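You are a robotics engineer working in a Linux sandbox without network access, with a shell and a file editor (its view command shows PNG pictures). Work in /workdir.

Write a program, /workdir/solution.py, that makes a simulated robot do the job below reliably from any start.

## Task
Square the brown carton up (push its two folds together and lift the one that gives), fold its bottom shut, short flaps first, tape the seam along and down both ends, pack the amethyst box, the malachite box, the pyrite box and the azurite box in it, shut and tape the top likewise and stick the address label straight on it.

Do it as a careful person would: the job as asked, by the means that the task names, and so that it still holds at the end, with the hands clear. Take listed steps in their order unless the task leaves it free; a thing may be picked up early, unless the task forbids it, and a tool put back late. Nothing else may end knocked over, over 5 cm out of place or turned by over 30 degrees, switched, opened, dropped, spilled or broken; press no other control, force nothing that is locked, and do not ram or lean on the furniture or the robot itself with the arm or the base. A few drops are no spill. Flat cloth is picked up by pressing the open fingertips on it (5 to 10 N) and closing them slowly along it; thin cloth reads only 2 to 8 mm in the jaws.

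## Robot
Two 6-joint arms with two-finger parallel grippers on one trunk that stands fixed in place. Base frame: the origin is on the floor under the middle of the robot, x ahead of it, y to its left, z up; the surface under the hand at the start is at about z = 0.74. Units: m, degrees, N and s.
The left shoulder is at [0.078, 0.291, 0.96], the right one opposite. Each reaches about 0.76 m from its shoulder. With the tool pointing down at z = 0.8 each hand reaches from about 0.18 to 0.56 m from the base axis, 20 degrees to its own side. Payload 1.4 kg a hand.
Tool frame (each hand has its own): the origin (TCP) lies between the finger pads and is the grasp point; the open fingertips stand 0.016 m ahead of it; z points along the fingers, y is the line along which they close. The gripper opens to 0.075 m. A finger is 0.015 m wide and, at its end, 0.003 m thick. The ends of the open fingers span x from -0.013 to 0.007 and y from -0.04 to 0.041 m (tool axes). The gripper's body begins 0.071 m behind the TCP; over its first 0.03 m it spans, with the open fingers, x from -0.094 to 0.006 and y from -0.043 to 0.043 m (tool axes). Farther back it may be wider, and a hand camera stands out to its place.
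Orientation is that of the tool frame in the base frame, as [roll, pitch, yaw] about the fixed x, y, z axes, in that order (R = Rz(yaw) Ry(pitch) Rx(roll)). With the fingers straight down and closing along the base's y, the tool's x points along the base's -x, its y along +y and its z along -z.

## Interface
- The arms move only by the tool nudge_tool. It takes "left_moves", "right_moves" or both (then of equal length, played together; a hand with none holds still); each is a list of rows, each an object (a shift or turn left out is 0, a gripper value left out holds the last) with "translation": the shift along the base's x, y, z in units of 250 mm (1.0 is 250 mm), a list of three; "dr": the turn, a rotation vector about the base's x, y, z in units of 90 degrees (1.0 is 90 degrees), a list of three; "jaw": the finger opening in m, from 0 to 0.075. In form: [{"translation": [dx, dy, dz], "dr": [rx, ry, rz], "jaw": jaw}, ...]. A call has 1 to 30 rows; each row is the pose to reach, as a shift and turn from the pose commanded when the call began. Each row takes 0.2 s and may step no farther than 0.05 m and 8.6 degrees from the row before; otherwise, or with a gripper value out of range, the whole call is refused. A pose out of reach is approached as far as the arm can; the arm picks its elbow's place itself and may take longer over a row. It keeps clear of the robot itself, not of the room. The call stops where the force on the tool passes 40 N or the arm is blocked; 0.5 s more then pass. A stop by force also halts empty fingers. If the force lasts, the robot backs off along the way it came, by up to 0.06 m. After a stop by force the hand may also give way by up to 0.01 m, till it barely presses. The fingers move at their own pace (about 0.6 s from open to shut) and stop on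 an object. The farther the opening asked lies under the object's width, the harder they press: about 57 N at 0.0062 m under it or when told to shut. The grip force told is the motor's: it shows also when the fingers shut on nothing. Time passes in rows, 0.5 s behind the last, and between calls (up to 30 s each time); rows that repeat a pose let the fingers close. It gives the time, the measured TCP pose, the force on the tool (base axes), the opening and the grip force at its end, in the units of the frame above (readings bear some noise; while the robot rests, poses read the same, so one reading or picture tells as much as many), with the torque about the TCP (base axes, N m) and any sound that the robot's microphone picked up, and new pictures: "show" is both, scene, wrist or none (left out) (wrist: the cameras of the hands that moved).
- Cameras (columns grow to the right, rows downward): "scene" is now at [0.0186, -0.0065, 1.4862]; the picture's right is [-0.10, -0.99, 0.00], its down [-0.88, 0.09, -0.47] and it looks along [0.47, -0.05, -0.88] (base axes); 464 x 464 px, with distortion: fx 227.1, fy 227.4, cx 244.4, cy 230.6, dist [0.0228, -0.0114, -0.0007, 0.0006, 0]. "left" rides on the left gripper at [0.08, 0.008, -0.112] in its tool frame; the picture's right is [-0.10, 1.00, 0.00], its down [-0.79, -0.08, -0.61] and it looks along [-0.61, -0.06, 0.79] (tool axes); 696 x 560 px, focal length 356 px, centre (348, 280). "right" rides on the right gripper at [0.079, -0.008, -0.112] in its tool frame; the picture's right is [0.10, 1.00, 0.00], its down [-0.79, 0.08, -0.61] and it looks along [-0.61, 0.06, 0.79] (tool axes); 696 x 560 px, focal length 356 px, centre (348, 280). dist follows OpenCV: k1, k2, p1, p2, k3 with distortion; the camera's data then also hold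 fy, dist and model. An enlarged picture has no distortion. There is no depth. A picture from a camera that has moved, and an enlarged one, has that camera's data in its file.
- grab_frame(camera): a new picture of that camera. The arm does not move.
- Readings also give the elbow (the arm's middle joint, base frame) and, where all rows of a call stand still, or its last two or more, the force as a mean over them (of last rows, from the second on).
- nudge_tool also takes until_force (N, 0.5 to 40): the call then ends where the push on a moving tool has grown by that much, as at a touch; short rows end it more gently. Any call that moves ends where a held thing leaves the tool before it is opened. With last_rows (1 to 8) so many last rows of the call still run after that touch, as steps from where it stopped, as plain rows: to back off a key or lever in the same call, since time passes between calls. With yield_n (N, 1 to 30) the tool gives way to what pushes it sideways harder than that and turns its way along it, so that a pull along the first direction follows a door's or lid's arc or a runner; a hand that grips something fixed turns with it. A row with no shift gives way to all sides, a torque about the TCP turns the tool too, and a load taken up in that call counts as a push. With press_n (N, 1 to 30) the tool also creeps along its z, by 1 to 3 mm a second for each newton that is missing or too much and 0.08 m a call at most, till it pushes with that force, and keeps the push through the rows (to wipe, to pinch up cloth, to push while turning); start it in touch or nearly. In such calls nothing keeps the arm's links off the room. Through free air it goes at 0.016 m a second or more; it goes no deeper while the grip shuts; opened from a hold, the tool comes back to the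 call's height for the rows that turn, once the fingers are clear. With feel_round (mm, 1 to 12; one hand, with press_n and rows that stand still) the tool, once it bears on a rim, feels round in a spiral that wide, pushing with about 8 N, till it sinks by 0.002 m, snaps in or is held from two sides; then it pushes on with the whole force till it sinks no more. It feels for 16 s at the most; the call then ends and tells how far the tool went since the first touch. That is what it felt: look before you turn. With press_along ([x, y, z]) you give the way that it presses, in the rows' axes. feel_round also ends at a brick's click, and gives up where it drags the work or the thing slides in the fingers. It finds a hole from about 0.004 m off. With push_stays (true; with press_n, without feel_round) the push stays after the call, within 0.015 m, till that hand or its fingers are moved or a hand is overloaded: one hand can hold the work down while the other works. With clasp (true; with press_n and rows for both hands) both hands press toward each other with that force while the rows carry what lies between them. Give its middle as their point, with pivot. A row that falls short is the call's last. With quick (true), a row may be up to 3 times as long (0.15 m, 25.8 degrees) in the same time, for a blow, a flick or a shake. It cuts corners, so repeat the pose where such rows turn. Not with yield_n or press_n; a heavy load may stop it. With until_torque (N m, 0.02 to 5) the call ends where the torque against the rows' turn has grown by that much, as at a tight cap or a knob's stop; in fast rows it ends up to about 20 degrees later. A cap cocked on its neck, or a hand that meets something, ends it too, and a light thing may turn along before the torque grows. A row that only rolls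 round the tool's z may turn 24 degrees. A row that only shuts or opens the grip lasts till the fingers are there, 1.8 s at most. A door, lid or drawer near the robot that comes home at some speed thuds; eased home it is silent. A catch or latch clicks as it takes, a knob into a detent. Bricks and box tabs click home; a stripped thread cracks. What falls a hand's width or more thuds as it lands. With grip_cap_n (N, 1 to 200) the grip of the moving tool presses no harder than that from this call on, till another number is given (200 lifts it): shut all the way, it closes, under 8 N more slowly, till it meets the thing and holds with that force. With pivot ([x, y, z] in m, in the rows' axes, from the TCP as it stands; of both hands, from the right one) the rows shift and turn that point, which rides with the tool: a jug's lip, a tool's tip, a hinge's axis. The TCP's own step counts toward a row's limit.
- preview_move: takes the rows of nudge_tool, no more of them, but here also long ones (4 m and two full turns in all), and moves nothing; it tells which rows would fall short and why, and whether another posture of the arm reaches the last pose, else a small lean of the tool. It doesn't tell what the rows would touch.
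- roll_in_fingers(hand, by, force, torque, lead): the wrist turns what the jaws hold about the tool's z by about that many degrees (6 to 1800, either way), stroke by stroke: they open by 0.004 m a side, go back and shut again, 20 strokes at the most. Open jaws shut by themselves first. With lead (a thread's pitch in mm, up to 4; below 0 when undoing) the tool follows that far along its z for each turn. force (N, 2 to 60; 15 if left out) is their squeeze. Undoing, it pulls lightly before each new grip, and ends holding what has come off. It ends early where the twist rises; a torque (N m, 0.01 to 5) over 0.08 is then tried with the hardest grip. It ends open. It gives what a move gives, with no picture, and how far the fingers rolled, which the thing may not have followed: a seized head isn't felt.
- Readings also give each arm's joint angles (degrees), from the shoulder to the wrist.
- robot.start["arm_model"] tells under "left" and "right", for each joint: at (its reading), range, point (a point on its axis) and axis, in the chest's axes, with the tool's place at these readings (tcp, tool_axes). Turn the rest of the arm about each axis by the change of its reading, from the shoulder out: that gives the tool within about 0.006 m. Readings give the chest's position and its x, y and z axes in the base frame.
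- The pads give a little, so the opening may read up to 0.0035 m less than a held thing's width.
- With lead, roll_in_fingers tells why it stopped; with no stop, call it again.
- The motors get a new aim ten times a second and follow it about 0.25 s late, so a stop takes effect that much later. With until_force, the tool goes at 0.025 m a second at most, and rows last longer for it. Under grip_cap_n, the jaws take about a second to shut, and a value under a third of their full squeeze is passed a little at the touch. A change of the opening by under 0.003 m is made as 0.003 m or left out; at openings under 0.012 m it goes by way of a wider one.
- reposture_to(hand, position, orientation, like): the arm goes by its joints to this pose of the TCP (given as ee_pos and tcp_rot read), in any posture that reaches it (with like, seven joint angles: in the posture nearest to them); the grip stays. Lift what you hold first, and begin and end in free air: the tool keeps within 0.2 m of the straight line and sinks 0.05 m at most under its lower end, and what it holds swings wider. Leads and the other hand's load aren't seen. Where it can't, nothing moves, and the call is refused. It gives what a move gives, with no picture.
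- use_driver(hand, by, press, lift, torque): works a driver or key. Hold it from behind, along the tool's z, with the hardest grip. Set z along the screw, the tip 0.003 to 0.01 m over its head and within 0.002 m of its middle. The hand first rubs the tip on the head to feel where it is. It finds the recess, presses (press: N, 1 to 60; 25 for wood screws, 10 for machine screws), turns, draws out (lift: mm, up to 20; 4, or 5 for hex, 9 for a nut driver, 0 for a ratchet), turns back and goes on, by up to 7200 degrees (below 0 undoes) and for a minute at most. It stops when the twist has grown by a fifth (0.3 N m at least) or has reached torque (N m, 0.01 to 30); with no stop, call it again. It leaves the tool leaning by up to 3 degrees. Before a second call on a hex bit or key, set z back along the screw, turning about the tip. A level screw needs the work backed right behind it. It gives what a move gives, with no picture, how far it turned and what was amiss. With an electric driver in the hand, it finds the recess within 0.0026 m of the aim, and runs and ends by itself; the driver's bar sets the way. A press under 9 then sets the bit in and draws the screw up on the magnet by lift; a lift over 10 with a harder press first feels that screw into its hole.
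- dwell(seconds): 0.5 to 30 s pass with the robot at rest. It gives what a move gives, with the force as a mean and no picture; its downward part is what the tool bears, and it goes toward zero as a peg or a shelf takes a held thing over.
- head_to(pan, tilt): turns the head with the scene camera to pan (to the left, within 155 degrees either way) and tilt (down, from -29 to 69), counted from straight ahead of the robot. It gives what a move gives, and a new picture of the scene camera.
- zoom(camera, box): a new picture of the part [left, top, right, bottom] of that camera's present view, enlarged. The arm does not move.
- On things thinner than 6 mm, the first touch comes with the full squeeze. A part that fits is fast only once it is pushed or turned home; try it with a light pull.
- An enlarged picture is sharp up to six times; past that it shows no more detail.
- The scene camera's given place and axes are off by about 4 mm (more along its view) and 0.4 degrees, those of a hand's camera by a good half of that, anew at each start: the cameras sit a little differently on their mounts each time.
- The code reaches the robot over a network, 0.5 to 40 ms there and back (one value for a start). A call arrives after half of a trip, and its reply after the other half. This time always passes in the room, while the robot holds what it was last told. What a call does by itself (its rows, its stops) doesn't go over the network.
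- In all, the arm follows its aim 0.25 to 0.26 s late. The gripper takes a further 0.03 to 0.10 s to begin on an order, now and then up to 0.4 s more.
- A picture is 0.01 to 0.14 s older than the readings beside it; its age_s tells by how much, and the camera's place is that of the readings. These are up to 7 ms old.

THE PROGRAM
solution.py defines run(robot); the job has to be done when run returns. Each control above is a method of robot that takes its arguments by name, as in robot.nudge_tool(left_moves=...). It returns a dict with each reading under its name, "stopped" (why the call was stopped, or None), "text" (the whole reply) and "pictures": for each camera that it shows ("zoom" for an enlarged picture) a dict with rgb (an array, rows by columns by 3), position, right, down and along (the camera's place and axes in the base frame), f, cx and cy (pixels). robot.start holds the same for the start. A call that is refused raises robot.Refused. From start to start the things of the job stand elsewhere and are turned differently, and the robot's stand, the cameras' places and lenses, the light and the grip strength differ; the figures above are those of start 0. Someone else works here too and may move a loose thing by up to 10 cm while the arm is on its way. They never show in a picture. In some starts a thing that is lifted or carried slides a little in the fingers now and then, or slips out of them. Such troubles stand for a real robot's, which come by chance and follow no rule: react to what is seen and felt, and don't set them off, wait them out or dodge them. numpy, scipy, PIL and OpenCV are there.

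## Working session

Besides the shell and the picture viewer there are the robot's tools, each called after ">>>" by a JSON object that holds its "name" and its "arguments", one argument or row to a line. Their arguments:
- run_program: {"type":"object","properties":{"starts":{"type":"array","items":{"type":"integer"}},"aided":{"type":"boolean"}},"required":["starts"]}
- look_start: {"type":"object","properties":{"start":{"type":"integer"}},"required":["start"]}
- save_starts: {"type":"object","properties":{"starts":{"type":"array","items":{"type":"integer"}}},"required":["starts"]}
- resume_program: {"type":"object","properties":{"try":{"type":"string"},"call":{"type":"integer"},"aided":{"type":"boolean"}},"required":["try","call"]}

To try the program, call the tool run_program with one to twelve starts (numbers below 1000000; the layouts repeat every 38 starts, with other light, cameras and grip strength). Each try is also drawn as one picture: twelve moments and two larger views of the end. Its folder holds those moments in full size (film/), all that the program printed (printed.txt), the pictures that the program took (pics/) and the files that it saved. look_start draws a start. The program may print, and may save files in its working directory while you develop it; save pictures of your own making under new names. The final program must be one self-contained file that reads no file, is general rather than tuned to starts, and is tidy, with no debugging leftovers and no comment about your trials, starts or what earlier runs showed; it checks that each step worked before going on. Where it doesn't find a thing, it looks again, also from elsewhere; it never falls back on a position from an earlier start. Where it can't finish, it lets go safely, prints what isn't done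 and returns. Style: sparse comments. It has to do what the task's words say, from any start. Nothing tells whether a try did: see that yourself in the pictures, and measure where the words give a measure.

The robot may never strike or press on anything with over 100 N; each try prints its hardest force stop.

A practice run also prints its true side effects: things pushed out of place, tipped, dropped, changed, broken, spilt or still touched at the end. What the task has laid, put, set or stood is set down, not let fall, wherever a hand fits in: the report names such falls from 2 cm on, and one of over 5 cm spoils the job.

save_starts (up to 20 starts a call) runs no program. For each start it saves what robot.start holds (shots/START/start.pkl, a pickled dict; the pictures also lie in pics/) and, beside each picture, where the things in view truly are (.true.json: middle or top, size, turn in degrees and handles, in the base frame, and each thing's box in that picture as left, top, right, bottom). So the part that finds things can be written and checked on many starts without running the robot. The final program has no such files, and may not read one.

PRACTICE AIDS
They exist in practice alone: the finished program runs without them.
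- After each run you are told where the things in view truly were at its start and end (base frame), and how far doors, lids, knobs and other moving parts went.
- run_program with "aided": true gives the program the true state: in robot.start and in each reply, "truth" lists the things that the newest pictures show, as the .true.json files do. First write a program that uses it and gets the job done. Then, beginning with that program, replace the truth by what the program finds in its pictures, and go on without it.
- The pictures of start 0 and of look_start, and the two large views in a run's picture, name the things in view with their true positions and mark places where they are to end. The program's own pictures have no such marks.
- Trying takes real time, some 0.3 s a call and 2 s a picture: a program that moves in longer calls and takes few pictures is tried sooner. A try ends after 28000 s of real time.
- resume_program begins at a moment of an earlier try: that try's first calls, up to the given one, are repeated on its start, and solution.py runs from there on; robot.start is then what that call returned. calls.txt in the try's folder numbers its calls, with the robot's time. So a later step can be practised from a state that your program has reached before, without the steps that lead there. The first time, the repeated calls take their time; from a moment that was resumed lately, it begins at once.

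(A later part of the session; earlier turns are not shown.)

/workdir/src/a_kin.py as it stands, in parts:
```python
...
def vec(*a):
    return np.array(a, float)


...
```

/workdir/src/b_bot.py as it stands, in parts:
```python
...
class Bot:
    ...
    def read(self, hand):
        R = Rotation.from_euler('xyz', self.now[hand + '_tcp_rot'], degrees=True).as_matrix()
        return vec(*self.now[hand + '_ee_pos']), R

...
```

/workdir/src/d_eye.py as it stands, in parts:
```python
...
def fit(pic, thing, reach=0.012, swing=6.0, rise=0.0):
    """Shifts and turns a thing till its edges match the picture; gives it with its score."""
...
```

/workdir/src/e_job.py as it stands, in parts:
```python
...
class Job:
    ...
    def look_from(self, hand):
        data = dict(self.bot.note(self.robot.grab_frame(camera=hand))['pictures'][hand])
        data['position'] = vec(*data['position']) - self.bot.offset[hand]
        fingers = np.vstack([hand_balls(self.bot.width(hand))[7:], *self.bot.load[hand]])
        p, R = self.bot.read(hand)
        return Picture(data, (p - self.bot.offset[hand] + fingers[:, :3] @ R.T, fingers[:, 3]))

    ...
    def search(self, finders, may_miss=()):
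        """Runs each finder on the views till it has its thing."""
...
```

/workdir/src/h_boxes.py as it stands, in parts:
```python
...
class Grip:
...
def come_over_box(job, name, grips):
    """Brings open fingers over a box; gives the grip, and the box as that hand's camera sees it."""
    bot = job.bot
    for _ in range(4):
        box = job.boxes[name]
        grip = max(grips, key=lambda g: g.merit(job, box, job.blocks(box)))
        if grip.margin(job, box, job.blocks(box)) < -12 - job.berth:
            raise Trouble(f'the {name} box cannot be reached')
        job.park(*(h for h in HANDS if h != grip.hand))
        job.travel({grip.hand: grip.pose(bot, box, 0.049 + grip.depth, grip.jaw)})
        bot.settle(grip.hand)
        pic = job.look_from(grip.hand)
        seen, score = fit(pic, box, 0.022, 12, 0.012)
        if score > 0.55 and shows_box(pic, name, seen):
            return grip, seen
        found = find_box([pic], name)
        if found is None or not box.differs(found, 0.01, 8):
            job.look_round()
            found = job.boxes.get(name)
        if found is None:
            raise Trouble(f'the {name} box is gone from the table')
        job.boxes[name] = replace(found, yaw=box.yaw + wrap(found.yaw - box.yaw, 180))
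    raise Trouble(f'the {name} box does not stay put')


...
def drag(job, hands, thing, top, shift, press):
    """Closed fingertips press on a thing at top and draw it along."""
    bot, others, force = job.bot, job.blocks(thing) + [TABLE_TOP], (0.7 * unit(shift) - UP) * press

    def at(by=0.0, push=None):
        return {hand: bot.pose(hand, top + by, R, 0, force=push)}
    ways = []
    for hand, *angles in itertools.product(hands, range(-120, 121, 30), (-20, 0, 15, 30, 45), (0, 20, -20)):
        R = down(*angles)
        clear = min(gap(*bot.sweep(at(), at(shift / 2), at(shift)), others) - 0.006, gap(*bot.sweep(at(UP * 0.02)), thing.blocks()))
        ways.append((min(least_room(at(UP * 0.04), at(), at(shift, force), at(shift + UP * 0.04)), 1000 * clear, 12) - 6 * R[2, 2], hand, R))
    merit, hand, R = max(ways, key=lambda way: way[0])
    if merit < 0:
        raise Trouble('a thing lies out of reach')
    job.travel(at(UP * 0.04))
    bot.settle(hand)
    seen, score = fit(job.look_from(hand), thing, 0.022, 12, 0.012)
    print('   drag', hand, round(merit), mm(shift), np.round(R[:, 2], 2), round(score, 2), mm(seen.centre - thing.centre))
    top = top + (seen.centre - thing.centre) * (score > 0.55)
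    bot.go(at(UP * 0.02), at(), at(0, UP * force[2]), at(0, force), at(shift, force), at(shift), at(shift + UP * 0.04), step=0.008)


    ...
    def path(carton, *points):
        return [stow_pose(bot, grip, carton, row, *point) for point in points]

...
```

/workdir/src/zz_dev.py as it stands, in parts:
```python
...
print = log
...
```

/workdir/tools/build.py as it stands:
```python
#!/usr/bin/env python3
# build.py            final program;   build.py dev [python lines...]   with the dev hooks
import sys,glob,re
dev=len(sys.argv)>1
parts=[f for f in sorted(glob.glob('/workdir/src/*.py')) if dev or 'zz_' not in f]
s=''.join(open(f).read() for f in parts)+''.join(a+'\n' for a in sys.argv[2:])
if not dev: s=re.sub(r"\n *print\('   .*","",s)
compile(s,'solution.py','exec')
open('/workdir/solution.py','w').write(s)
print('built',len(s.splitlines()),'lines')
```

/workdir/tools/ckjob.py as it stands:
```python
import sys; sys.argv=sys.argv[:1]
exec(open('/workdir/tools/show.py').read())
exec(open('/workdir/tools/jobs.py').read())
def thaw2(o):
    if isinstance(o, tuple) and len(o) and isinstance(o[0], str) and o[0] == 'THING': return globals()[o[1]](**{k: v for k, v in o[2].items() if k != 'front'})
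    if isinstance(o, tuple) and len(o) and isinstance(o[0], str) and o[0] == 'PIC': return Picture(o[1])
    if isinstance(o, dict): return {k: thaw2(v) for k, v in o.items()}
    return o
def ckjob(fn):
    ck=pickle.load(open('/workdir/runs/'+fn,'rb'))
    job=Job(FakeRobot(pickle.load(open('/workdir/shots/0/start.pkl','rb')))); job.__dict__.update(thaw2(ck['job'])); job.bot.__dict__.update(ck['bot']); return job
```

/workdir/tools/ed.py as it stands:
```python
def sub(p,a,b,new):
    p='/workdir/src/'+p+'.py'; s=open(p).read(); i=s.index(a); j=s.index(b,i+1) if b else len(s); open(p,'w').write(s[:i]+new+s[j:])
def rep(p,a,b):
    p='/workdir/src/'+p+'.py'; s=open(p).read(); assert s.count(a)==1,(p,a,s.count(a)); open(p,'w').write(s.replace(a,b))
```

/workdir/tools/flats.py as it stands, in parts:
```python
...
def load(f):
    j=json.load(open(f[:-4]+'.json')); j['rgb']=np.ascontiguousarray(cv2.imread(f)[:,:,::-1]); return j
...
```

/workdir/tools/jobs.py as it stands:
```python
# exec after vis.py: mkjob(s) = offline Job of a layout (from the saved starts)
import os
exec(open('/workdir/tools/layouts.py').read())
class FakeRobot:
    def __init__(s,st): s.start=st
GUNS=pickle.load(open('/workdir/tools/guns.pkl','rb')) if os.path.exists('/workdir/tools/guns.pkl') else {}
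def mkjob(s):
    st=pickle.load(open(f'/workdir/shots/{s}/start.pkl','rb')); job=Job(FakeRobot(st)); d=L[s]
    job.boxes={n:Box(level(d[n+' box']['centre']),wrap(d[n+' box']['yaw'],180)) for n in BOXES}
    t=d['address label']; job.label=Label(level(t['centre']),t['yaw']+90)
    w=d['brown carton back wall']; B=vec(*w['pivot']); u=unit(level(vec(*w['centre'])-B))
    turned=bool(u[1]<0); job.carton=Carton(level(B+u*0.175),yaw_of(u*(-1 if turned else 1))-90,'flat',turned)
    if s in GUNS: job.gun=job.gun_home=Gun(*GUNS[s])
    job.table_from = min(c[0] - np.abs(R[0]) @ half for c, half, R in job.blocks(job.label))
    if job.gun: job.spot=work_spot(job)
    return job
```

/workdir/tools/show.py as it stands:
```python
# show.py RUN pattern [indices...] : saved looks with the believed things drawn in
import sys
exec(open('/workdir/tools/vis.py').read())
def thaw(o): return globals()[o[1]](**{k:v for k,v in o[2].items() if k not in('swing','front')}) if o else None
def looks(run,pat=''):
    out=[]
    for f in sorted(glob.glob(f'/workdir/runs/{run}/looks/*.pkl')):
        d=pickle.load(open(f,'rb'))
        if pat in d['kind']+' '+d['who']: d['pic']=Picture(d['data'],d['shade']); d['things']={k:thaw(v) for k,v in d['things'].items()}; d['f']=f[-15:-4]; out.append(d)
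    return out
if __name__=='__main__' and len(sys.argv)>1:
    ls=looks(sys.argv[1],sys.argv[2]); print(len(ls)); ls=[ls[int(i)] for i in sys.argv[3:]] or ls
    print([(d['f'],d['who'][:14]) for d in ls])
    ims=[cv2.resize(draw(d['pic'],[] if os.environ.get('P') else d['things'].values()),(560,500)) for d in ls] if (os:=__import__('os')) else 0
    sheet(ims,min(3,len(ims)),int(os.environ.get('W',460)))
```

>>> {"name": "run_program", "arguments": {
  "starts": [299,337,375,413],
  "aided": true
}}

```text
start 299: the program ran to its end; ended at 255 s after 135 calls; force stops 0; side effects: none; picture: runs/125_start299/film.png
truly, at the start (base frame, m): brown carton middle [0.48, -0.085, 0.742], turned -90.0 degrees; amethyst box middle [0.655, 0.055, 0.757], turned -53.0 degrees; brown carton inside top [0.437, -0.085, 0.813], turned -90.0 degrees; malachite box middle [0.489, 0.123, 0.757], turned 15.0 degrees; pyrite box middle [0.419, 0.302, 0.757], turned -87.0 degrees; azurite box middle [0.498, 0.241, 0.757], turned -171.0 degrees; address label middle [0.61, 0.17, 0.815], turned -90.0 degrees; red tape gun middle [0.514, -0.456, 0.769], turned 10.0 degrees; brown carton right bottom flap middle [0.4, -0.26, 0.744], turned to -0.0 degrees (shut 90.0, open 0.0); brown carton right wall middle [0.48, -0.26, 0.744], turned to 2.0 degrees (shut 90.0, open 0.0); brown carton left bottom flap middle [0.4, -0.05, 0.748], turned to 0.0 degrees (shut 90.0, open 0.0); brown carton back bottom flap middle [0.396, -0.225, 0.751], turned to 0.0 degrees (shut 90.0, open 0.0); label feeder middle [0.636, 0.17, 0.777], turned -90.0 degrees; brown carton back wall middle [0.48, -0.225, 0.751], turned to 178.0 degrees (shut 90.0, open 0.0); brown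 carton left wall middle [0.48, -0.05, 0.748], turned to 2.0 degrees (shut 90.0, open 0.0); brown carton front bottom flap middle [0.396, -0.085, 0.742], turned to 0.0 degrees (shut 90.0, open 0.0)
truly, at the end (base frame, m): amethyst box middle [0.47, 0.179, 0.757], turned -1.0 degrees; malachite box middle [0.489, 0.123, 0.757], turned 14.0 degrees; pyrite box middle [0.419, 0.302, 0.757], turned -87.0 degrees; azurite box middle [0.367, 0.169, 0.757], turned -179.0 degrees; address label middle [0.61, 0.17, 0.815], turned -90.0 degrees; brown carton right bottom flap middle [0.33, -0.202, 0.814], turned to -0.0 degrees (shut 90.0, open 0.0); brown carton right wall middle [0.409, -0.209, 0.814], turned to 91.9 degrees (shut 90.0, open 0.0); red tape gun middle [0.514, -0.456, 0.769], turned 10.0 degrees; brown carton back bottom flap middle [0.336, -0.093, 0.885], turned to 0.0 degrees (shut 90.0, open 0.0); brown carton right top flap middle [0.489, -0.216, 0.814], turned to -0.0 degrees (shut 90.0, open 0.0)
truly, parts that move: brown carton right bottom flap turns from 90 (shut) to 0 (open) degrees: -0 at the start, -0 to -0 on the way, -0 at the end; brown carton right wall turns from 90 (shut) to 0 (open) degrees: 2 at the start, 2 to 91.9 on the way, 91.9 at the end; brown carton left bottom flap turns from 90 (shut) to 0 (open) degrees: 0 at the start, 0 to 0 on the way, 0 at the end; brown carton back bottom flap turns from 90 (shut) to 0 (open) degrees: 0 at the start, 0 to 0 on the way, 0 at the end; brown carton back wall turns from 90 (shut) to 0 (open) degrees: 178 at the start, 45 to 178 on the way, 88.1 at the end; brown carton left wall turns from 90 (shut) to 0 (open) degrees: 2 at the start, 2 to 135 on the way, 91.9 at the end; brown carton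 front bottom flap turns from 90 (shut) to 0 (open) degrees: 0 at the start, 0 to 0 on the way, 0 at the end; brown carton left top flap turns from 90 (shut) to 0 (open) degrees: 0 at the start, 0 to 0 on the way, 0 at the end

start 337: the program ran to its end; ended at 215 s after 103 calls; force stops 0; side effects: none; picture: runs/125_start337/film.png
truly, at the start (base frame, m): brown carton middle [0.48, -0.085, 0.742], turned -90.0 degrees; amethyst box middle [0.655, 0.055, 0.757], turned -53.0 degrees; brown carton inside top [0.437, -0.085, 0.813], turned -90.0 degrees; malachite box middle [0.489, 0.123, 0.757], turned 15.0 degrees; pyrite box middle [0.419, 0.302, 0.757], turned -88.0 degrees; azurite box middle [0.498, 0.241, 0.757], turned -171.0 degrees; address label middle [0.61, 0.17, 0.815], turned -90.0 degrees; brown carton front bottom flap middle [0.396, -0.085, 0.742], turned to 0.0 degrees (shut 90.0, open 0.0); brown carton left bottom flap middle [0.4, -0.05, 0.748], turned to 0.0 degrees (shut 90.0, open 0.0); brown carton back bottom flap middle [0.396, -0.225, 0.751], turned to 0.0 degrees (shut 90.0, open 0.0); brown carton left wall middle [0.48, -0.05, 0.748], turned to 2.0 degrees (shut 90.0, open 0.0); brown carton back wall middle [0.48, -0.225, 0.751], turned to 178.0 degrees (shut 90.0, open 0.0); brown carton left top flap middle [0.559, -0.05, 0.748], turned to 0.0 degrees (shut 90.0, open 0.0); brown carton front top flap middle [0.563, -0.085, 0.742], turned to 0.0 degrees (shut 90.0, open 0.0); brown carton back top flap middle [0.563, -0.225, 0.751], turned to 0.0 degrees (shut 90.0, open 0.0); label feeder middle [0.636, 0.17, 0.777], turned -90.0 degrees
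truly, at the end (base frame, m): amethyst box middle [0.467, 0.198, 0.757], turned -4.0 degrees; malachite box middle [0.489, 0.123, 0.757], turned 15.0 degrees; pyrite box middle [0.419, 0.302, 0.757], turned -88.0 degrees; azurite box middle [0.36, 0.176, 0.757], turned 179.0 degrees; address label middle [0.61, 0.17, 0.815], turned -90.0 degrees; brown carton right bottom flap middle [0.325, -0.193, 0.814], turned to -0.1 degrees (shut 90.0, open 0.0); brown carton right wall middle [0.405, -0.203, 0.814], turned to 91.9 degrees (shut 90.0, open 0.0); red tape gun middle [0.514, -0.456, 0.769], turned 10.0 degrees; brown carton back bottom flap middle [0.335, -0.084, 0.885], turned to 0.5 degrees (shut 90.0, open 0.0); brown carton right top flap middle [0.484, -0.213, 0.814], turned to -0.0 degrees (shut 90.0, open 0.0)
truly, parts that move: brown carton front bottom flap turns from 90 (shut) to 0 (open) degrees: 0 at the start, 0 to 0.1 on the way, 0.1 at the end; brown carton left bottom flap turns from 90 (shut) to 0 (open) degrees: 0 at the start, 0 to 0 on the way, 0 at the end; brown carton back bottom flap turns from 90 (shut) to 0 (open) degrees: 0 at the start, 0 to 0.5 on the way, 0.5 at the end; brown carton left wall turns from 90 (shut) to 0 (open) degrees: 2 at the start, 2 to 135 on the way, 91.9 at the end; brown carton back wall turns from 90 (shut) to 0 (open) degrees: 178 at the start, 45 to 178 on the way, 88.1 at the end; brown carton left top flap turns from 90 (shut) to 0 (open) degrees: 0 at the start, 0 to 0 on the way, 0 at the end; brown carton front top flap turns from 90 (shut) to 0 (open) degrees: 0 at the start, 0 to 0 on the way, 0 at the end; brown carton back top flap turns from 90 (shut) to 0 (open) degrees: 0 at the start, 0 to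 0 on the way, 0 at the end

start 375: the program ran to its end; ended at 187 s after 92 calls; force stops 0; side effects: none; picture: runs/125_start375/film.png
truly, at the start (base frame, m): brown carton middle [0.48, -0.085, 0.742], turned -90.0 degrees; amethyst box middle [0.655, 0.055, 0.757], turned -53.0 degrees; brown carton inside top [0.437, -0.085, 0.813], turned -90.0 degrees; malachite box middle [0.489, 0.123, 0.757], turned 15.0 degrees; pyrite box middle [0.419, 0.302, 0.757], turned -87.0 degrees; azurite box middle [0.498, 0.241, 0.757], turned -171.0 degrees; address label middle [0.61, 0.17, 0.815], turned -90.0 degrees; brown carton left bottom flap middle [0.4, -0.05, 0.748], turned to 0.0 degrees (shut 90.0, open 0.0); brown carton front bottom flap middle [0.396, -0.085, 0.742], turned to 0.0 degrees (shut 90.0, open 0.0); brown carton left wall middle [0.48, -0.05, 0.748], turned to 2.0 degrees (shut 90.0, open 0.0); brown carton back bottom flap middle [0.396, -0.225, 0.751], turned to 0.0 degrees (shut 90.0, open 0.0); brown carton back wall middle [0.48, -0.225, 0.751], turned to 178.0 degrees (shut 90.0, open 0.0); label feeder middle [0.636, 0.17, 0.777], turned -90.0 degrees; brown carton left top flap middle [0.559, -0.05, 0.748], turned to 0.0 degrees (shut 90.0, open 0.0); brown carton front top flap middle [0.563, -0.085, 0.742], turned to 0.0 degrees (shut 90.0, open 0.0); brown carton back top flap middle [0.563, -0.225, 0.751], turned to 0.0 degrees (shut 90.0, open 0.0)
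truly, at the end (base frame, m): amethyst box middle [0.465, 0.184, 0.757], turned -5.0 degrees; malachite box middle [0.489, 0.123, 0.757], turned 14.0 degrees; pyrite box middle [0.419, 0.302, 0.757], turned -87.0 degrees; azurite box middle [0.353, 0.195, 0.757], turned 179.0 degrees; address label middle [0.61, 0.17, 0.815], turned -90.0 degrees; brown carton right bottom flap middle [0.329, -0.202, 0.814], turned to -0.0 degrees (shut 90.0, open 0.0); brown carton right wall middle [0.409, -0.207, 0.814], turned to 91.9 degrees (shut 90.0, open 0.0); brown carton back bottom flap middle [0.332, -0.093, 0.885], turned to 0.0 degrees (shut 90.0, open 0.0); red tape gun middle [0.514, -0.456, 0.769], turned 10.0 degrees
truly, parts that move: brown carton left bottom flap turns from 90 (shut) to 0 (open) degrees: 0 at the start, 0 to 0 on the way, 0 at the end; brown carton front bottom flap turns from 90 (shut) to 0 (open) degrees: 0 at the start, 0 to 0.1 on the way, 0.1 at the end; brown carton left wall turns from 90 (shut) to 0 (open) degrees: 2 at the start, 2 to 135 on the way, 91.9 at the end; brown carton back bottom flap turns from 90 (shut) to 0 (open) degrees: 0 at the start, 0 to 0 on the way, 0 at the end; brown carton back wall turns from 90 (shut) to 0 (open) degrees: 178 at the start, 45 to 178 on the way, 88.1 at the end; brown carton left top flap turns from 90 (shut) to 0 (open) degrees: 0 at the start, 0 to 0 on the way, 0 at the end; brown carton front top flap turns from 90 (shut) to 0 (open) degrees: 0 at the start, 0 to 0 on the way, 0 at the end; brown carton back top flap turns from 90 (shut) to 0 (open) degrees: 0 at the start, 0 to 0 on the way, 0 at the end

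start 413: the program ran to its end; ended at 185 s after 93 calls; force stops 0; side effects: none; picture: runs/125_start413/film.png
truly, at the start (base frame, m): brown carton middle [0.48, -0.085, 0.742], turned -90.0 degrees; amethyst box middle [0.655, 0.055, 0.757], turned -53.0 degrees; brown carton inside top [0.437, -0.085, 0.813], turned -90.0 degrees; malachite box middle [0.489, 0.123, 0.757], turned 15.0 degrees; pyrite box middle [0.419, 0.302, 0.757], turned -87.0 degrees; azurite box middle [0.498, 0.241, 0.757], turned -171.0 degrees; address label middle [0.61, 0.17, 0.815], turned -90.0 degrees; red tape gun middle [0.514, -0.456, 0.769], turned 10.0 degrees; brown carton right bottom flap middle [0.4, -0.26, 0.744], turned to -0.0 degrees (shut 90.0, open 0.0); brown carton right wall middle [0.48, -0.26, 0.744], turned to 2.0 degrees (shut 90.0, open 0.0); brown carton back bottom flap middle [0.396, -0.225, 0.751], turned to 0.0 degrees (shut 90.0, open 0.0); brown carton left bottom flap middle [0.4, -0.05, 0.748], turned to 0.0 degrees (shut 90.0, open 0.0); brown carton back wall middle [0.48, -0.225, 0.751], turned to 178.0 degrees (shut 90.0, open 0.0); label feeder middle [0.636, 0.17, 0.777], turned -90.0 degrees; brown carton left wall middle [0.48, -0.05, 0.748], turned to 2.0 degrees (shut 90.0, open 0.0); brown carton front bottom flap middle [0.396, -0.085, 0.742], turned to 0.0 degrees (shut 90.0, open 0.0)
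truly, at the end (base frame, m): amethyst box middle [0.447, 0.214, 0.757], turned -45.0 degrees; malachite box middle [0.489, 0.123, 0.757], turned 15.0 degrees; pyrite box middle [0.419, 0.302, 0.757], turned -87.0 degrees; azurite box middle [0.338, 0.188, 0.757], turned 179.0 degrees; address label middle [0.61, 0.17, 0.815], turned -90.0 degrees; brown carton right bottom flap middle [0.323, -0.206, 0.814], turned to -0.0 degrees (shut 90.0, open 0.0); brown carton right wall middle [0.402, -0.212, 0.814], turned to 91.9 degrees (shut 90.0, open 0.0); brown carton back bottom flap middle [0.328, -0.097, 0.885], turned to 0.0 degrees (shut 90.0, open 0.0); red tape gun middle [0.514, -0.456, 0.769], turned 10.0 degrees; brown carton right top flap middle [0.482, -0.219, 0.814], turned to -0.0 degrees (shut 90.0, open 0.0)
truly, parts that move: brown carton right bottom flap turns from 90 (shut) to 0 (open) degrees: -0 at the start, -0 to -0 on the way, -0 at the end; brown carton right wall turns from 90 (shut) to 0 (open) degrees: 2 at the start, 2 to 91.9 on the way, 91.9 at the end; brown carton back bottom flap turns from 90 (shut) to 0 (open) degrees: 0 at the start, 0 to 0 on the way, 0 at the end; brown carton left bottom flap turns from 90 (shut) to 0 (open) degrees: 0 at the start, 0 to 0 on the way, 0 at the end; brown carton back wall turns from 90 (shut) to 0 (open) degrees: 178 at the start, 45 to 178 on the way, 88.1 at the end; brown carton left wall turns from 90 (shut) to 0 (open) degrees: 2 at the start, 2 to 135 on the way, 91.9 at the end; brown carton front bottom flap turns from 90 (shut) to 0 (open) degrees: 0 at the start, 0 to 0.1 on the way, 0.1 at the end; brown carton left top flap turns from 90 (shut) to 0 (open) degrees: 0 at the start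, 0 to 0 on the way, 0 at the end
```

```bash
cd /workdir && for s in 299 337 375 413; do echo "== $s"; grep -E "free|drag|take|TROUBLE|!!" runs/125_start$s/log.txt | cut -c1-150; done; grep drag runs/125_start299/moves.txt | cut -c1-80
```

```text
== 299
   take azurite Grip(hand='left', turn=0, lean=30, side=0, depth=0.014) [9 7 9] 0.73 [-1 0 -1]
   take azurite Grip(hand='left', turn=0, lean=30, side=0, depth=0.014) [7 7 8] 0.73 [-0 -2 1]
  TROUBLE: the fingers do not get round the azurite box
   free azurite [527 185 0] 15 -12 [0 70 0] 8
   drag left 17 [0 70 0] [ 0.34 -0.   -0.94] 0.68 [10 15 0]
   take azurite Grip(hand='left', turn=90, lean=-15, side=0, depth=0.014) [3 13 -2] 0.81 [-1 1 -0]
   free amethyst [653 54 0] -53 -5 [-35 -20 0] 9
   drag left 16 [-35 -20 0] [ 0.73  0.14 -0.66] 0.63 [9 4 14]
   take amethyst Grip(hand='right', turn=90, lean=42, side=-10, depth=0.012) [3 6 8] 0.75 [2 3 0]
== 337
   take azurite Grip(hand='left', turn=0, lean=30, side=0, depth=0.014) [7 5 12] 0.73 [0 0 -1]
   free amethyst [660 49 0] -54 -5 [-28 -28 0] 9
   drag left 16 [-28 -28 0] [ 0.73  0.14 -0.66] 0.53 [14 9 15]
   free amethyst [661 49 0] -54 -5 [-28 -28 0] 9
   drag left 16 [-28 -28 0] [ 0.73  0.14 -0.66] 0.56 [24 15 11]
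   take amethyst Grip(hand='right', turn=90, lean=42, side=-10, depth=0.012) [3 -1 8] 0.75 [-3 -3 0]
== 375
   take azurite Grip(hand='left', turn=0, lean=30, side=0, depth=0.014) [5 7 10] 0.71 [2 1 -2]
   free amethyst [662 56 0] -53 -5 [-35 -20 0] 9
   drag left 16 [-35 -20 0] [ 0.73  0.14 -0.66] 0.65 [6 1 14]
   take amethyst Grip(hand='right', turn=90, lean=42, side=-10, depth=0.012) [3 3 9] 0.76 [1 -2 -1]
== 413
   take azurite Grip(hand='left', turn=0, lean=30, side=0, depth=0.014) [11 9 9] 0.72 [-1 0 -1]
   free amethyst [649 64 0] -54 -6 [-35 -20 0] 9
   drag left 16 [-35 -20 0] [ 0.73  0.14 -0.66] 0.63 [14 4 13]
   take amethyst Grip(hand='right', turn=90, lean=42, side=0, depth=0.014) [3 5 10] 0.78 [-2 1 -1]
87 travel<travel<drag<free_box<cl l[527 179 813] e[0 0 -1] w0   C[480 -155 746] 
96 drag<free_box<clear_boxes<come l[535 262 809] e[-2 -1 -6] w0   C[435 -155 746
96 drag<free_box<clear_boxes<come l[535 262 809] e[-2 -1 -6] w0   C[435 -155 746
135 travel<travel<drag<free_box<cl l[653 59 808] e[-5 3 -6] w0   C[480 -155 746]
136 settle<drag<free_box<clear_box l[661 52 822] e[4 -4 7] w0   C[480 -155 746] 
146 drag<free_box<clear_boxes<come l[633 37 824] e[1 -3 -4] w0   C[480 -155 746]
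146 drag<free_box<clear_boxes<come l[633 37 824] e[1 -3 -4] w0   C[480 -155 746]
```

```bash
cd /workdir && sed -n 9,26p runs/125_start299/moves.txt | cut -c1-80; cat > /tmp/a.py <<'E'
exec(open('/workdir/tools/ckjob.py').read())
ls=looks('125_start299')
sel=[d for d in ls if 35<float(d['f'].split('_')[0])<90 and (d['kind']=='left' or 'views' in d['who'])]
for d in sel[:7]: print(d['f'],d['who'][:20],[(t['name'][:4],t['centre'][:2],t['yaw']) for t in d['now']['truth'] if 'azur' in t['name']])
E
python3 /tmp/a.py; cat runs/125_start299/printed.txt
```

```text
32 travel<travel<park<clear_boxes l[143 499 933] e[2 2 2] w0 r[147 -490 934] e[4
34 travel<travel<park<come_over_b r[147 -490 934] e[4 1 3] w0    y-90 t0 W? B?/-
37 travel<travel<come_over_box<ta l[479 237 818] e[-0 -0 4] w70   C[435 -155 746
38 settle<come_over_box<take_box< l[482 237 816] e[2 -0 2] w70   C[435 -155 746]
43 travel<travel<park<look_round< l[141 499 930] e[-1 2 -1] w70 r[147 -490 934] 
45 travel<travel<park<come_over_b r[147 -490 934] e[3 1 3] w0    y-90 t0 W? B?/-
49 travel<travel<come_over_box<ta l[508 181 813] e[-4 -0 -1] w70   C[480 -155 74
50 settle<come_over_box<take_box< l[514 181 815] e[2 -0 1] w70   C[480 -155 746]
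52 take_box<clear_boxes<come_to_f l[528 191 797] e[1 1 -0] w70   C[480 -155 746]
54 take_box<clear_boxes<come_to_f l[530 191 785] e[-5 -1 24] w69   C[435 -155 74
55 take_box<clear_boxes<come_to_f l[526 191 790] e[-0 1 -6] w70   C[480 -155 746
56 settle<take_box<clear_boxes<co l[530 191 800] e[3 1 4] w70   C[435 -155 746] 
58 take_box<clear_boxes<come_to_f l[535 192 797] e[-0 2 35] w69   C[435 -155 746
59 draw_back<try_to<let_go_safely l[535 192 802] e[-0 0 -0] w70   C[435 -155 746
60 draw_back<try_to<let_go_safely l[516 187 849] e[5 1 4] w70   C[480 -155 746] 
62 draw_back<try_to<let_go_safely l[513 188 886] e[3 1 1] w70   C[435 -155 746] 
62 draw_back<try_to<let_go_safely r[146 -490 939] e[1 1 1] w0   C[480 -155 746] 
67 travel<travel<park<try_to<let_ l[146 497 939] e[5 1 8] w70 r[144 -489 935] e[
00037.8_012 come_over_box<take_b [('azur', [0.529, 0.187], -167.0)]
00043.0_013 views<search<look_ro [('azur', [0.529, 0.187], -167.0)]
00043.0_014 views<search<look_ro [('azur', [0.529, 0.187], -167.0)]
00043.0_015 views<search<look_ro [('azur', [0.529, 0.187], -167.0)]
00049.7_017 come_over_box<take_b [('azur', [0.529, 0.187], -167.0)]
00051.9_018 take_box<clear_boxes [('azur', [0.529, 0.187], -167.0)]
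00055.5_019 take_box<clear_boxes [('azur', [0.529, 0.187], -167.0)]
```

```bash
cd /workdir && python3 - <<'E'
exec(open('/workdir/tools/ed.py').read())
rep('h_boxes',"""    for _ in range(4):
        box = job.boxes[name]
        grip = max(""","""    for least in (-12, -3, -3, -3):
        box = job.boxes[name]
        grip = max(""")
rep('h_boxes',"< -12 - job.berth:","< least - job.berth:")
rep('h_boxes',"fit(job.look_from(hand), thing, 0.022, 12, 0.012)","fit(job.look_from(hand), thing, 0.028, 12, 0.016)")
rep('h_boxes',"(score > 0.55)","(score > 0.48)")
E
python3 tools/build.py dev "LAST=99"
```

```text
built 2717 lines
```

>>> {"name": "resume_program", "arguments": {
  "try": "124_start290",
  "call": 672,
  "aided": true
}}

```text
start 290: the program ran to its end; ended at 1354 s after 66 calls; force stops 0; side effects: none; picture: runs/126_start290/film.png
truly, at the start (base frame, m): brown carton middle [0.407, -0.127, 0.742], turned -84.0 degrees; amethyst box middle [0.248, 0.316, 0.757], turned -72.0 degrees; brown carton inside top [0.366, -0.131, 0.813], turned -84.0 degrees; malachite box middle [0.256, 0.211, 0.757], turned 106.0 degrees; pyrite box middle [0.358, 0.107, 0.757], turned 151.0 degrees; azurite box middle [0.251, 0.088, 0.757], turned 54.0 degrees; address label middle [0.516, 0.072, 0.815], turned -72.0 degrees; brown carton left bottom flap middle [0.324, -0.1, 0.748], turned to 0.0 degrees (shut 90.0, open 0.0); brown carton front bottom flap middle [0.324, -0.136, 0.742], turned to 0.0 degrees (shut 90.0, open 0.0); brown carton left wall middle [0.404, -0.092, 0.748], turned to 2.0 degrees (shut 90.0, open 0.0); label feeder middle [0.54, 0.08, 0.777], turned -72.0 degrees; brown carton back bottom flap middle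 [0.339, -0.275, 0.751], turned to 0.0 degrees (shut 90.0, open 0.0); brown carton left top flap middle [0.483, -0.083, 0.748], turned to 0.0 degrees (shut 90.0, open 0.0); brown carton front top flap middle [0.491, -0.117, 0.742], turned to 0.0 degrees (shut 90.0, open 0.0); brown carton back wall middle [0.423, -0.266, 0.751], turned to 178.0 degrees (shut 90.0, open 0.0); brown carton back top flap middle [0.506, -0.257, 0.751], turned to 0.0 degrees (shut 90.0, open 0.0)
truly, at the end (base frame, m): brown carton middle [0.468, -0.177, 0.79], turned -73.0 degrees; address label middle [0.433, -0.205, 0.84], turned -168.0 degrees; red tape gun middle [0.378, -0.469, 0.769], turned 21.0 degrees; brown carton back wall middle [0.331, -0.22, 0.79], turned to 90.4 degrees (shut 90.0, open 0.0); brown carton back top flap middle [0.365, -0.209, 0.837], turned to 91.2 degrees (shut 90.0, open 0.0); brown carton right top flap middle [0.42, -0.267, 0.826], turned to 103.0 degrees (shut 90.0, open 0.0); brown carton right wall middle [0.43, -0.301, 0.79], turned to 89.6 degrees (shut 90.0, open 0.0); brown carton back bottom flap middle [0.365, -0.209, 0.742], turned to 90.0 degrees (shut 90.0, open 0.0); brown carton front top flap middle [0.434, -0.188, 0.837], turned to 91.2 degrees (shut 90.0, open 0.0); brown carton left top flap middle [0.378, -0.129, 0.826], turned to 104.0 degrees (shut 90.0, open 0.0)
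truly, parts that move: brown carton left bottom flap turns from 90 (shut) to 0 (open) degrees: 0 at the start, 0 to 166.7 on the way, 89.7 at the end; brown carton front bottom flap turns from 90 (shut) to 0 (open) degrees: 0 at the start, 0 to 91 on the way, 90 at the end; brown carton left wall turns from 90 (shut) to 0 (open) degrees: 2 at the start, 2 to 135 on the way, 89.6 at the end; brown carton back bottom flap turns from 90 (shut) to 0 (open) degrees: 0 at the start, -8.2 to 91.3 on the way, 90 at the end; brown carton left top flap turns from 90 (shut) to 0 (open) degrees: 0 at the start, -0.7 to 165.4 on the way, 104 at the end; brown carton front top flap turns from 90 (shut) to 0 (open) degrees: 0 at the start, -1.5 to 91.3 on the way, 91.2 at the end; brown carton back wall turns from 90 (shut) to 0 (open) degrees: 178 at the start, 45 to 178 on the way, 90.4 at the end; brown carton back top flap turns from 90 (shut) to 0 (open) degrees: 0 at the start, -10.5 to 91.3 on the way, 91.2 at the end
```

```bash
cd /workdir && tail -14 runs/126_start290/log.txt | cut -c1-150; grep -E "lay_label" runs/126_start290/moves.txt | sed -E 's/ W.*//' | cut -c1-130 | head -8; cat tools/ov.sh
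```

```text
resumed /workdir/runs/124_start290/ck_16.pkl
== 16 stick_label t=1249.0
   plan [400 -200 0] 20 -1
  1255 see rated<hover<take_by_ends<s up[369 -92] y5 s0 sc0.55 err[1 -3] C[363 -95 790] y-85 t90 W90 B90/?/90/? T105/104/91/91
  1264 see rated<slide<straighten<tak up[402 -195] y18 s0 sc0.50 err[2 -4] C[396 -197 790] y-72 t90 W90 B90/?/?/? T105/104/91/91
   label 0.66 [-14 -0 14] 2
  1300 see rated<lay_label<stick_labe up[401 -195] y18 s0 sc0.56 err[1 -3] C[396 -197 790] y-72 t90 W90 B90/?/90/? T105/104/91/91
   twist 0.0
  1332 see rated<stick_label up[405 -197] y17 s0 sc0.50 err[1 -4] C[400 -198 790] y-73 t90 W? B?/?/?/90 T104/103/91/91
   stuck ('[34 -6 27]', -95)
== 17 return_gun t=1332.0
   lies flat [370 -475] 45 G[365 -475 769]y43t0
   gun 0.84 [10 10 -10] -2
end 1353.5 C[400 -198 790] y-73 t90 W? B?/?/?/90 T104/103/91/91
1299 travel<travel<lay_label<stick_ l[418 -177 960] e[1 -1 2] w0   C[396 -197 790] y-72 t90
1299 travel<travel<lay_label<stick_ l[418 -177 960] e[1 -1 2] w0   C[396 -197 790] y-72 t90
1300 settle<lay_label<stick_label l[417 -177 957] e[0 -1 -0] w0   C[396 -197 790] y-72 t90
1300 travel<travel<lay_label<stick_ l[416 -176 954] e[0 -0 -3] w0   C[396 -197 790] y-72 t90
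1301 settle<lay_label<stick_label l[417 -175 954] e[1 0 -4] w0   C[396 -197 790] y-72 t90
1305 lay_label<stick_label l[414 -159 879] e[6 -9 30] w0   C[400 -198 790] y-73 t90
1306 press_label<lay_label<stick_la r[149 -483 976] e[-1 4 -5] w0   C[400 -198 790] y-73 t90
1311 press_label<lay_label<stick_la r[429 -221 842] e[3 7 14] w0   C[400 -198 790] y-73 t90
#!/bin/bash
# ov.sh RUN : troubles per start
for d in /workdir/runs/$1_start*; do echo "#### ${d##*/}"; grep -E "^==|TROUBLE|FAILED|^end|!!|Traceback|Error|^[a-z]" $d/log.txt | awk '/^==/{h=$2" "$3" "$4;next}{if(h!=""){print "  ["h"]";h=""} print}' | cut -c1-170; done
```

```bash
cd /workdir && cat > /tmp/a.py <<'E'
exec(open('/workdir/tools/ckjob.py').read())
import os,re
rows=[]
for run in sorted(glob.glob('/workdir/runs/1[12]*_start*')):
    if not os.path.exists(run+'/log.txt'): continue
    log=open(run+'/log.txt').read()
    m=re.findall(r'   plan .* (-?1)\n',log); lz=re.findall(r'   label [\d.]+ \[(\S+) (\S+) (\S+)\]',log); st=re.findall(r"stuck \('\[(.*)\]', (\S+)\)",log)
    if not m or not st: continue
    lag=[l for l in open(run+'/moves.txt') if re.match(r'\d+ lay_label<stick_label',l)]
    for f in sorted(glob.glob(run+'/looks/*.pkl'))[-30:]:
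        d=pickle.load(open(f,'rb'))
        if d['who'].startswith('see_carton<lay_label'):
            now=d['now']; t=[x for x in now.get('truth') or [] if 'label' in x['name'] and 'feed' not in x['name']]
            if not t: break
            t=t[0]
            R=Rotation.from_euler('xyz',now['left_tcp_rot'],degrees=True).as_matrix(); tip=vec(*now['left_ee_pos'])+R@vec(-.003,0,.016)-d['offset']['left']
            c=vec(*t.get('centre',t.get('top'))); v=c-tip
            rows.append((int(m[-1]),int(lz[-1][2]),round(v[2]*1000),re.search(r'e\[(.*?)\]',lag[0])[1],st[-1],run[-12:]))
            break
for r in sorted(rows): print(r)
E
python3 /tmp/a.py
```

```text
(-1, -18, -9, '2 2 1', ('9 22 27', '-91'), '124_start292')
(-1, -9, -21, '0 0 -1', ('7 12 27', '-90'), '120_start182')
(-1, -7, -24, '-0 -1 5', ('9 12 27', '-94'), '124_start295')
(-1, -4, -21, '-0 -1 1', ('9 10 27', '-92'), '124_start286')
(-1, -3, -40, '-1 -4 12', ('23 14 27', '-92'), '119_start161')
(-1, -2, -34, '2 -2 8', ('21 15 27', '-88'), '119_start164')
(-1, 0, -37, '5 -5 11', ('25 8 27', '-90'), '120_start175')
(-1, 1, -42, '5 -2 7', ('20 9 27', '-92'), '121_start175')
(-1, 2, -45, '4 -7 17', ('23 6 27', '-90'), '119_start168')
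(-1, 3, -47, '4 -9 19', ('24 -1 27', '-92'), '120_start206')
(-1, 6, -50, '4 -13 23', ('-6 -11 27', '-89'), '120_start197')
(-1, 6, -34, '1 -6 6', ('15 10 27', '-90'), '120_start203')
(-1, 8, -35, '2 -5 8', ('13 18 27', '-89'), '124_start297')
(-1, 11, -48, '5 -10 20', ('28 13 27', '-88'), '124_start284')
(-1, 14, -59, '6 -9 30', ('34 -6 27', '-95'), '126_start290')
(-1, 18, -42, '5 -6 14', ('11 -2 27', '-94'), '119_start157')
(1, -18, -19, '3 -0 2', ('25 13 27', '-86'), '124_start291')
(1, -17, -28, '2 -1 4', ('20 11 27', '-89'), '119_start179')
(1, -14, -23, '-0 -3 -0', ('11 9 27', '-84'), '119_start171')
(1, -13, -22, '0 -0 1', ('12 11 27', '-84'), '120_start171')
(1, -12, -32, '-1 -3 7', ('19 1 27', '90'), '124_start293')
(1, -12, -25, '1 -3 -0', ('20 11 27', '-88'), '120_start209')
(1, -11, -29, '1 -1 3', ('14 5 27', '-88'), '124_start298')
(1, -6, -31, '0 -3 5', ('19 3 27', '-90'), '120_start194')
(1, -5, -34, '-1 -3 7', ('16 4 27', '-89'), '119_start150')
(1, -3, -29, '2 -2 3', ('19 3 27', '-89'), '119_start184')
(1, 0, -32, '1 -2 6', ('14 6 27', '-90'), '124_start294')
(1, 3, -40, '1 -4 12', ('25 -3 27', '-90'), '120_start212')
(1, 8, -42, '-0 -5 14', ('24 -2 27', '-89'), '124_start287')
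(1, 15, -40, '1 -4 15', ('23 -3 27', '-94'), '119_start153')
(1, 17, -42, '3 -4 15', ('25 -6 27', '-87'), '119_start187')
(1, 18, -41, '-2 -3 12', ('17 -7 27', '-90'), '120_start200')
(1, 32, -48, '-2 -6 19', ('26 -20 27', '84'), '120_start191')
(1, 35, -48, '-1 -10 20', ('28 -23 27', '86'), '120_start153')
```

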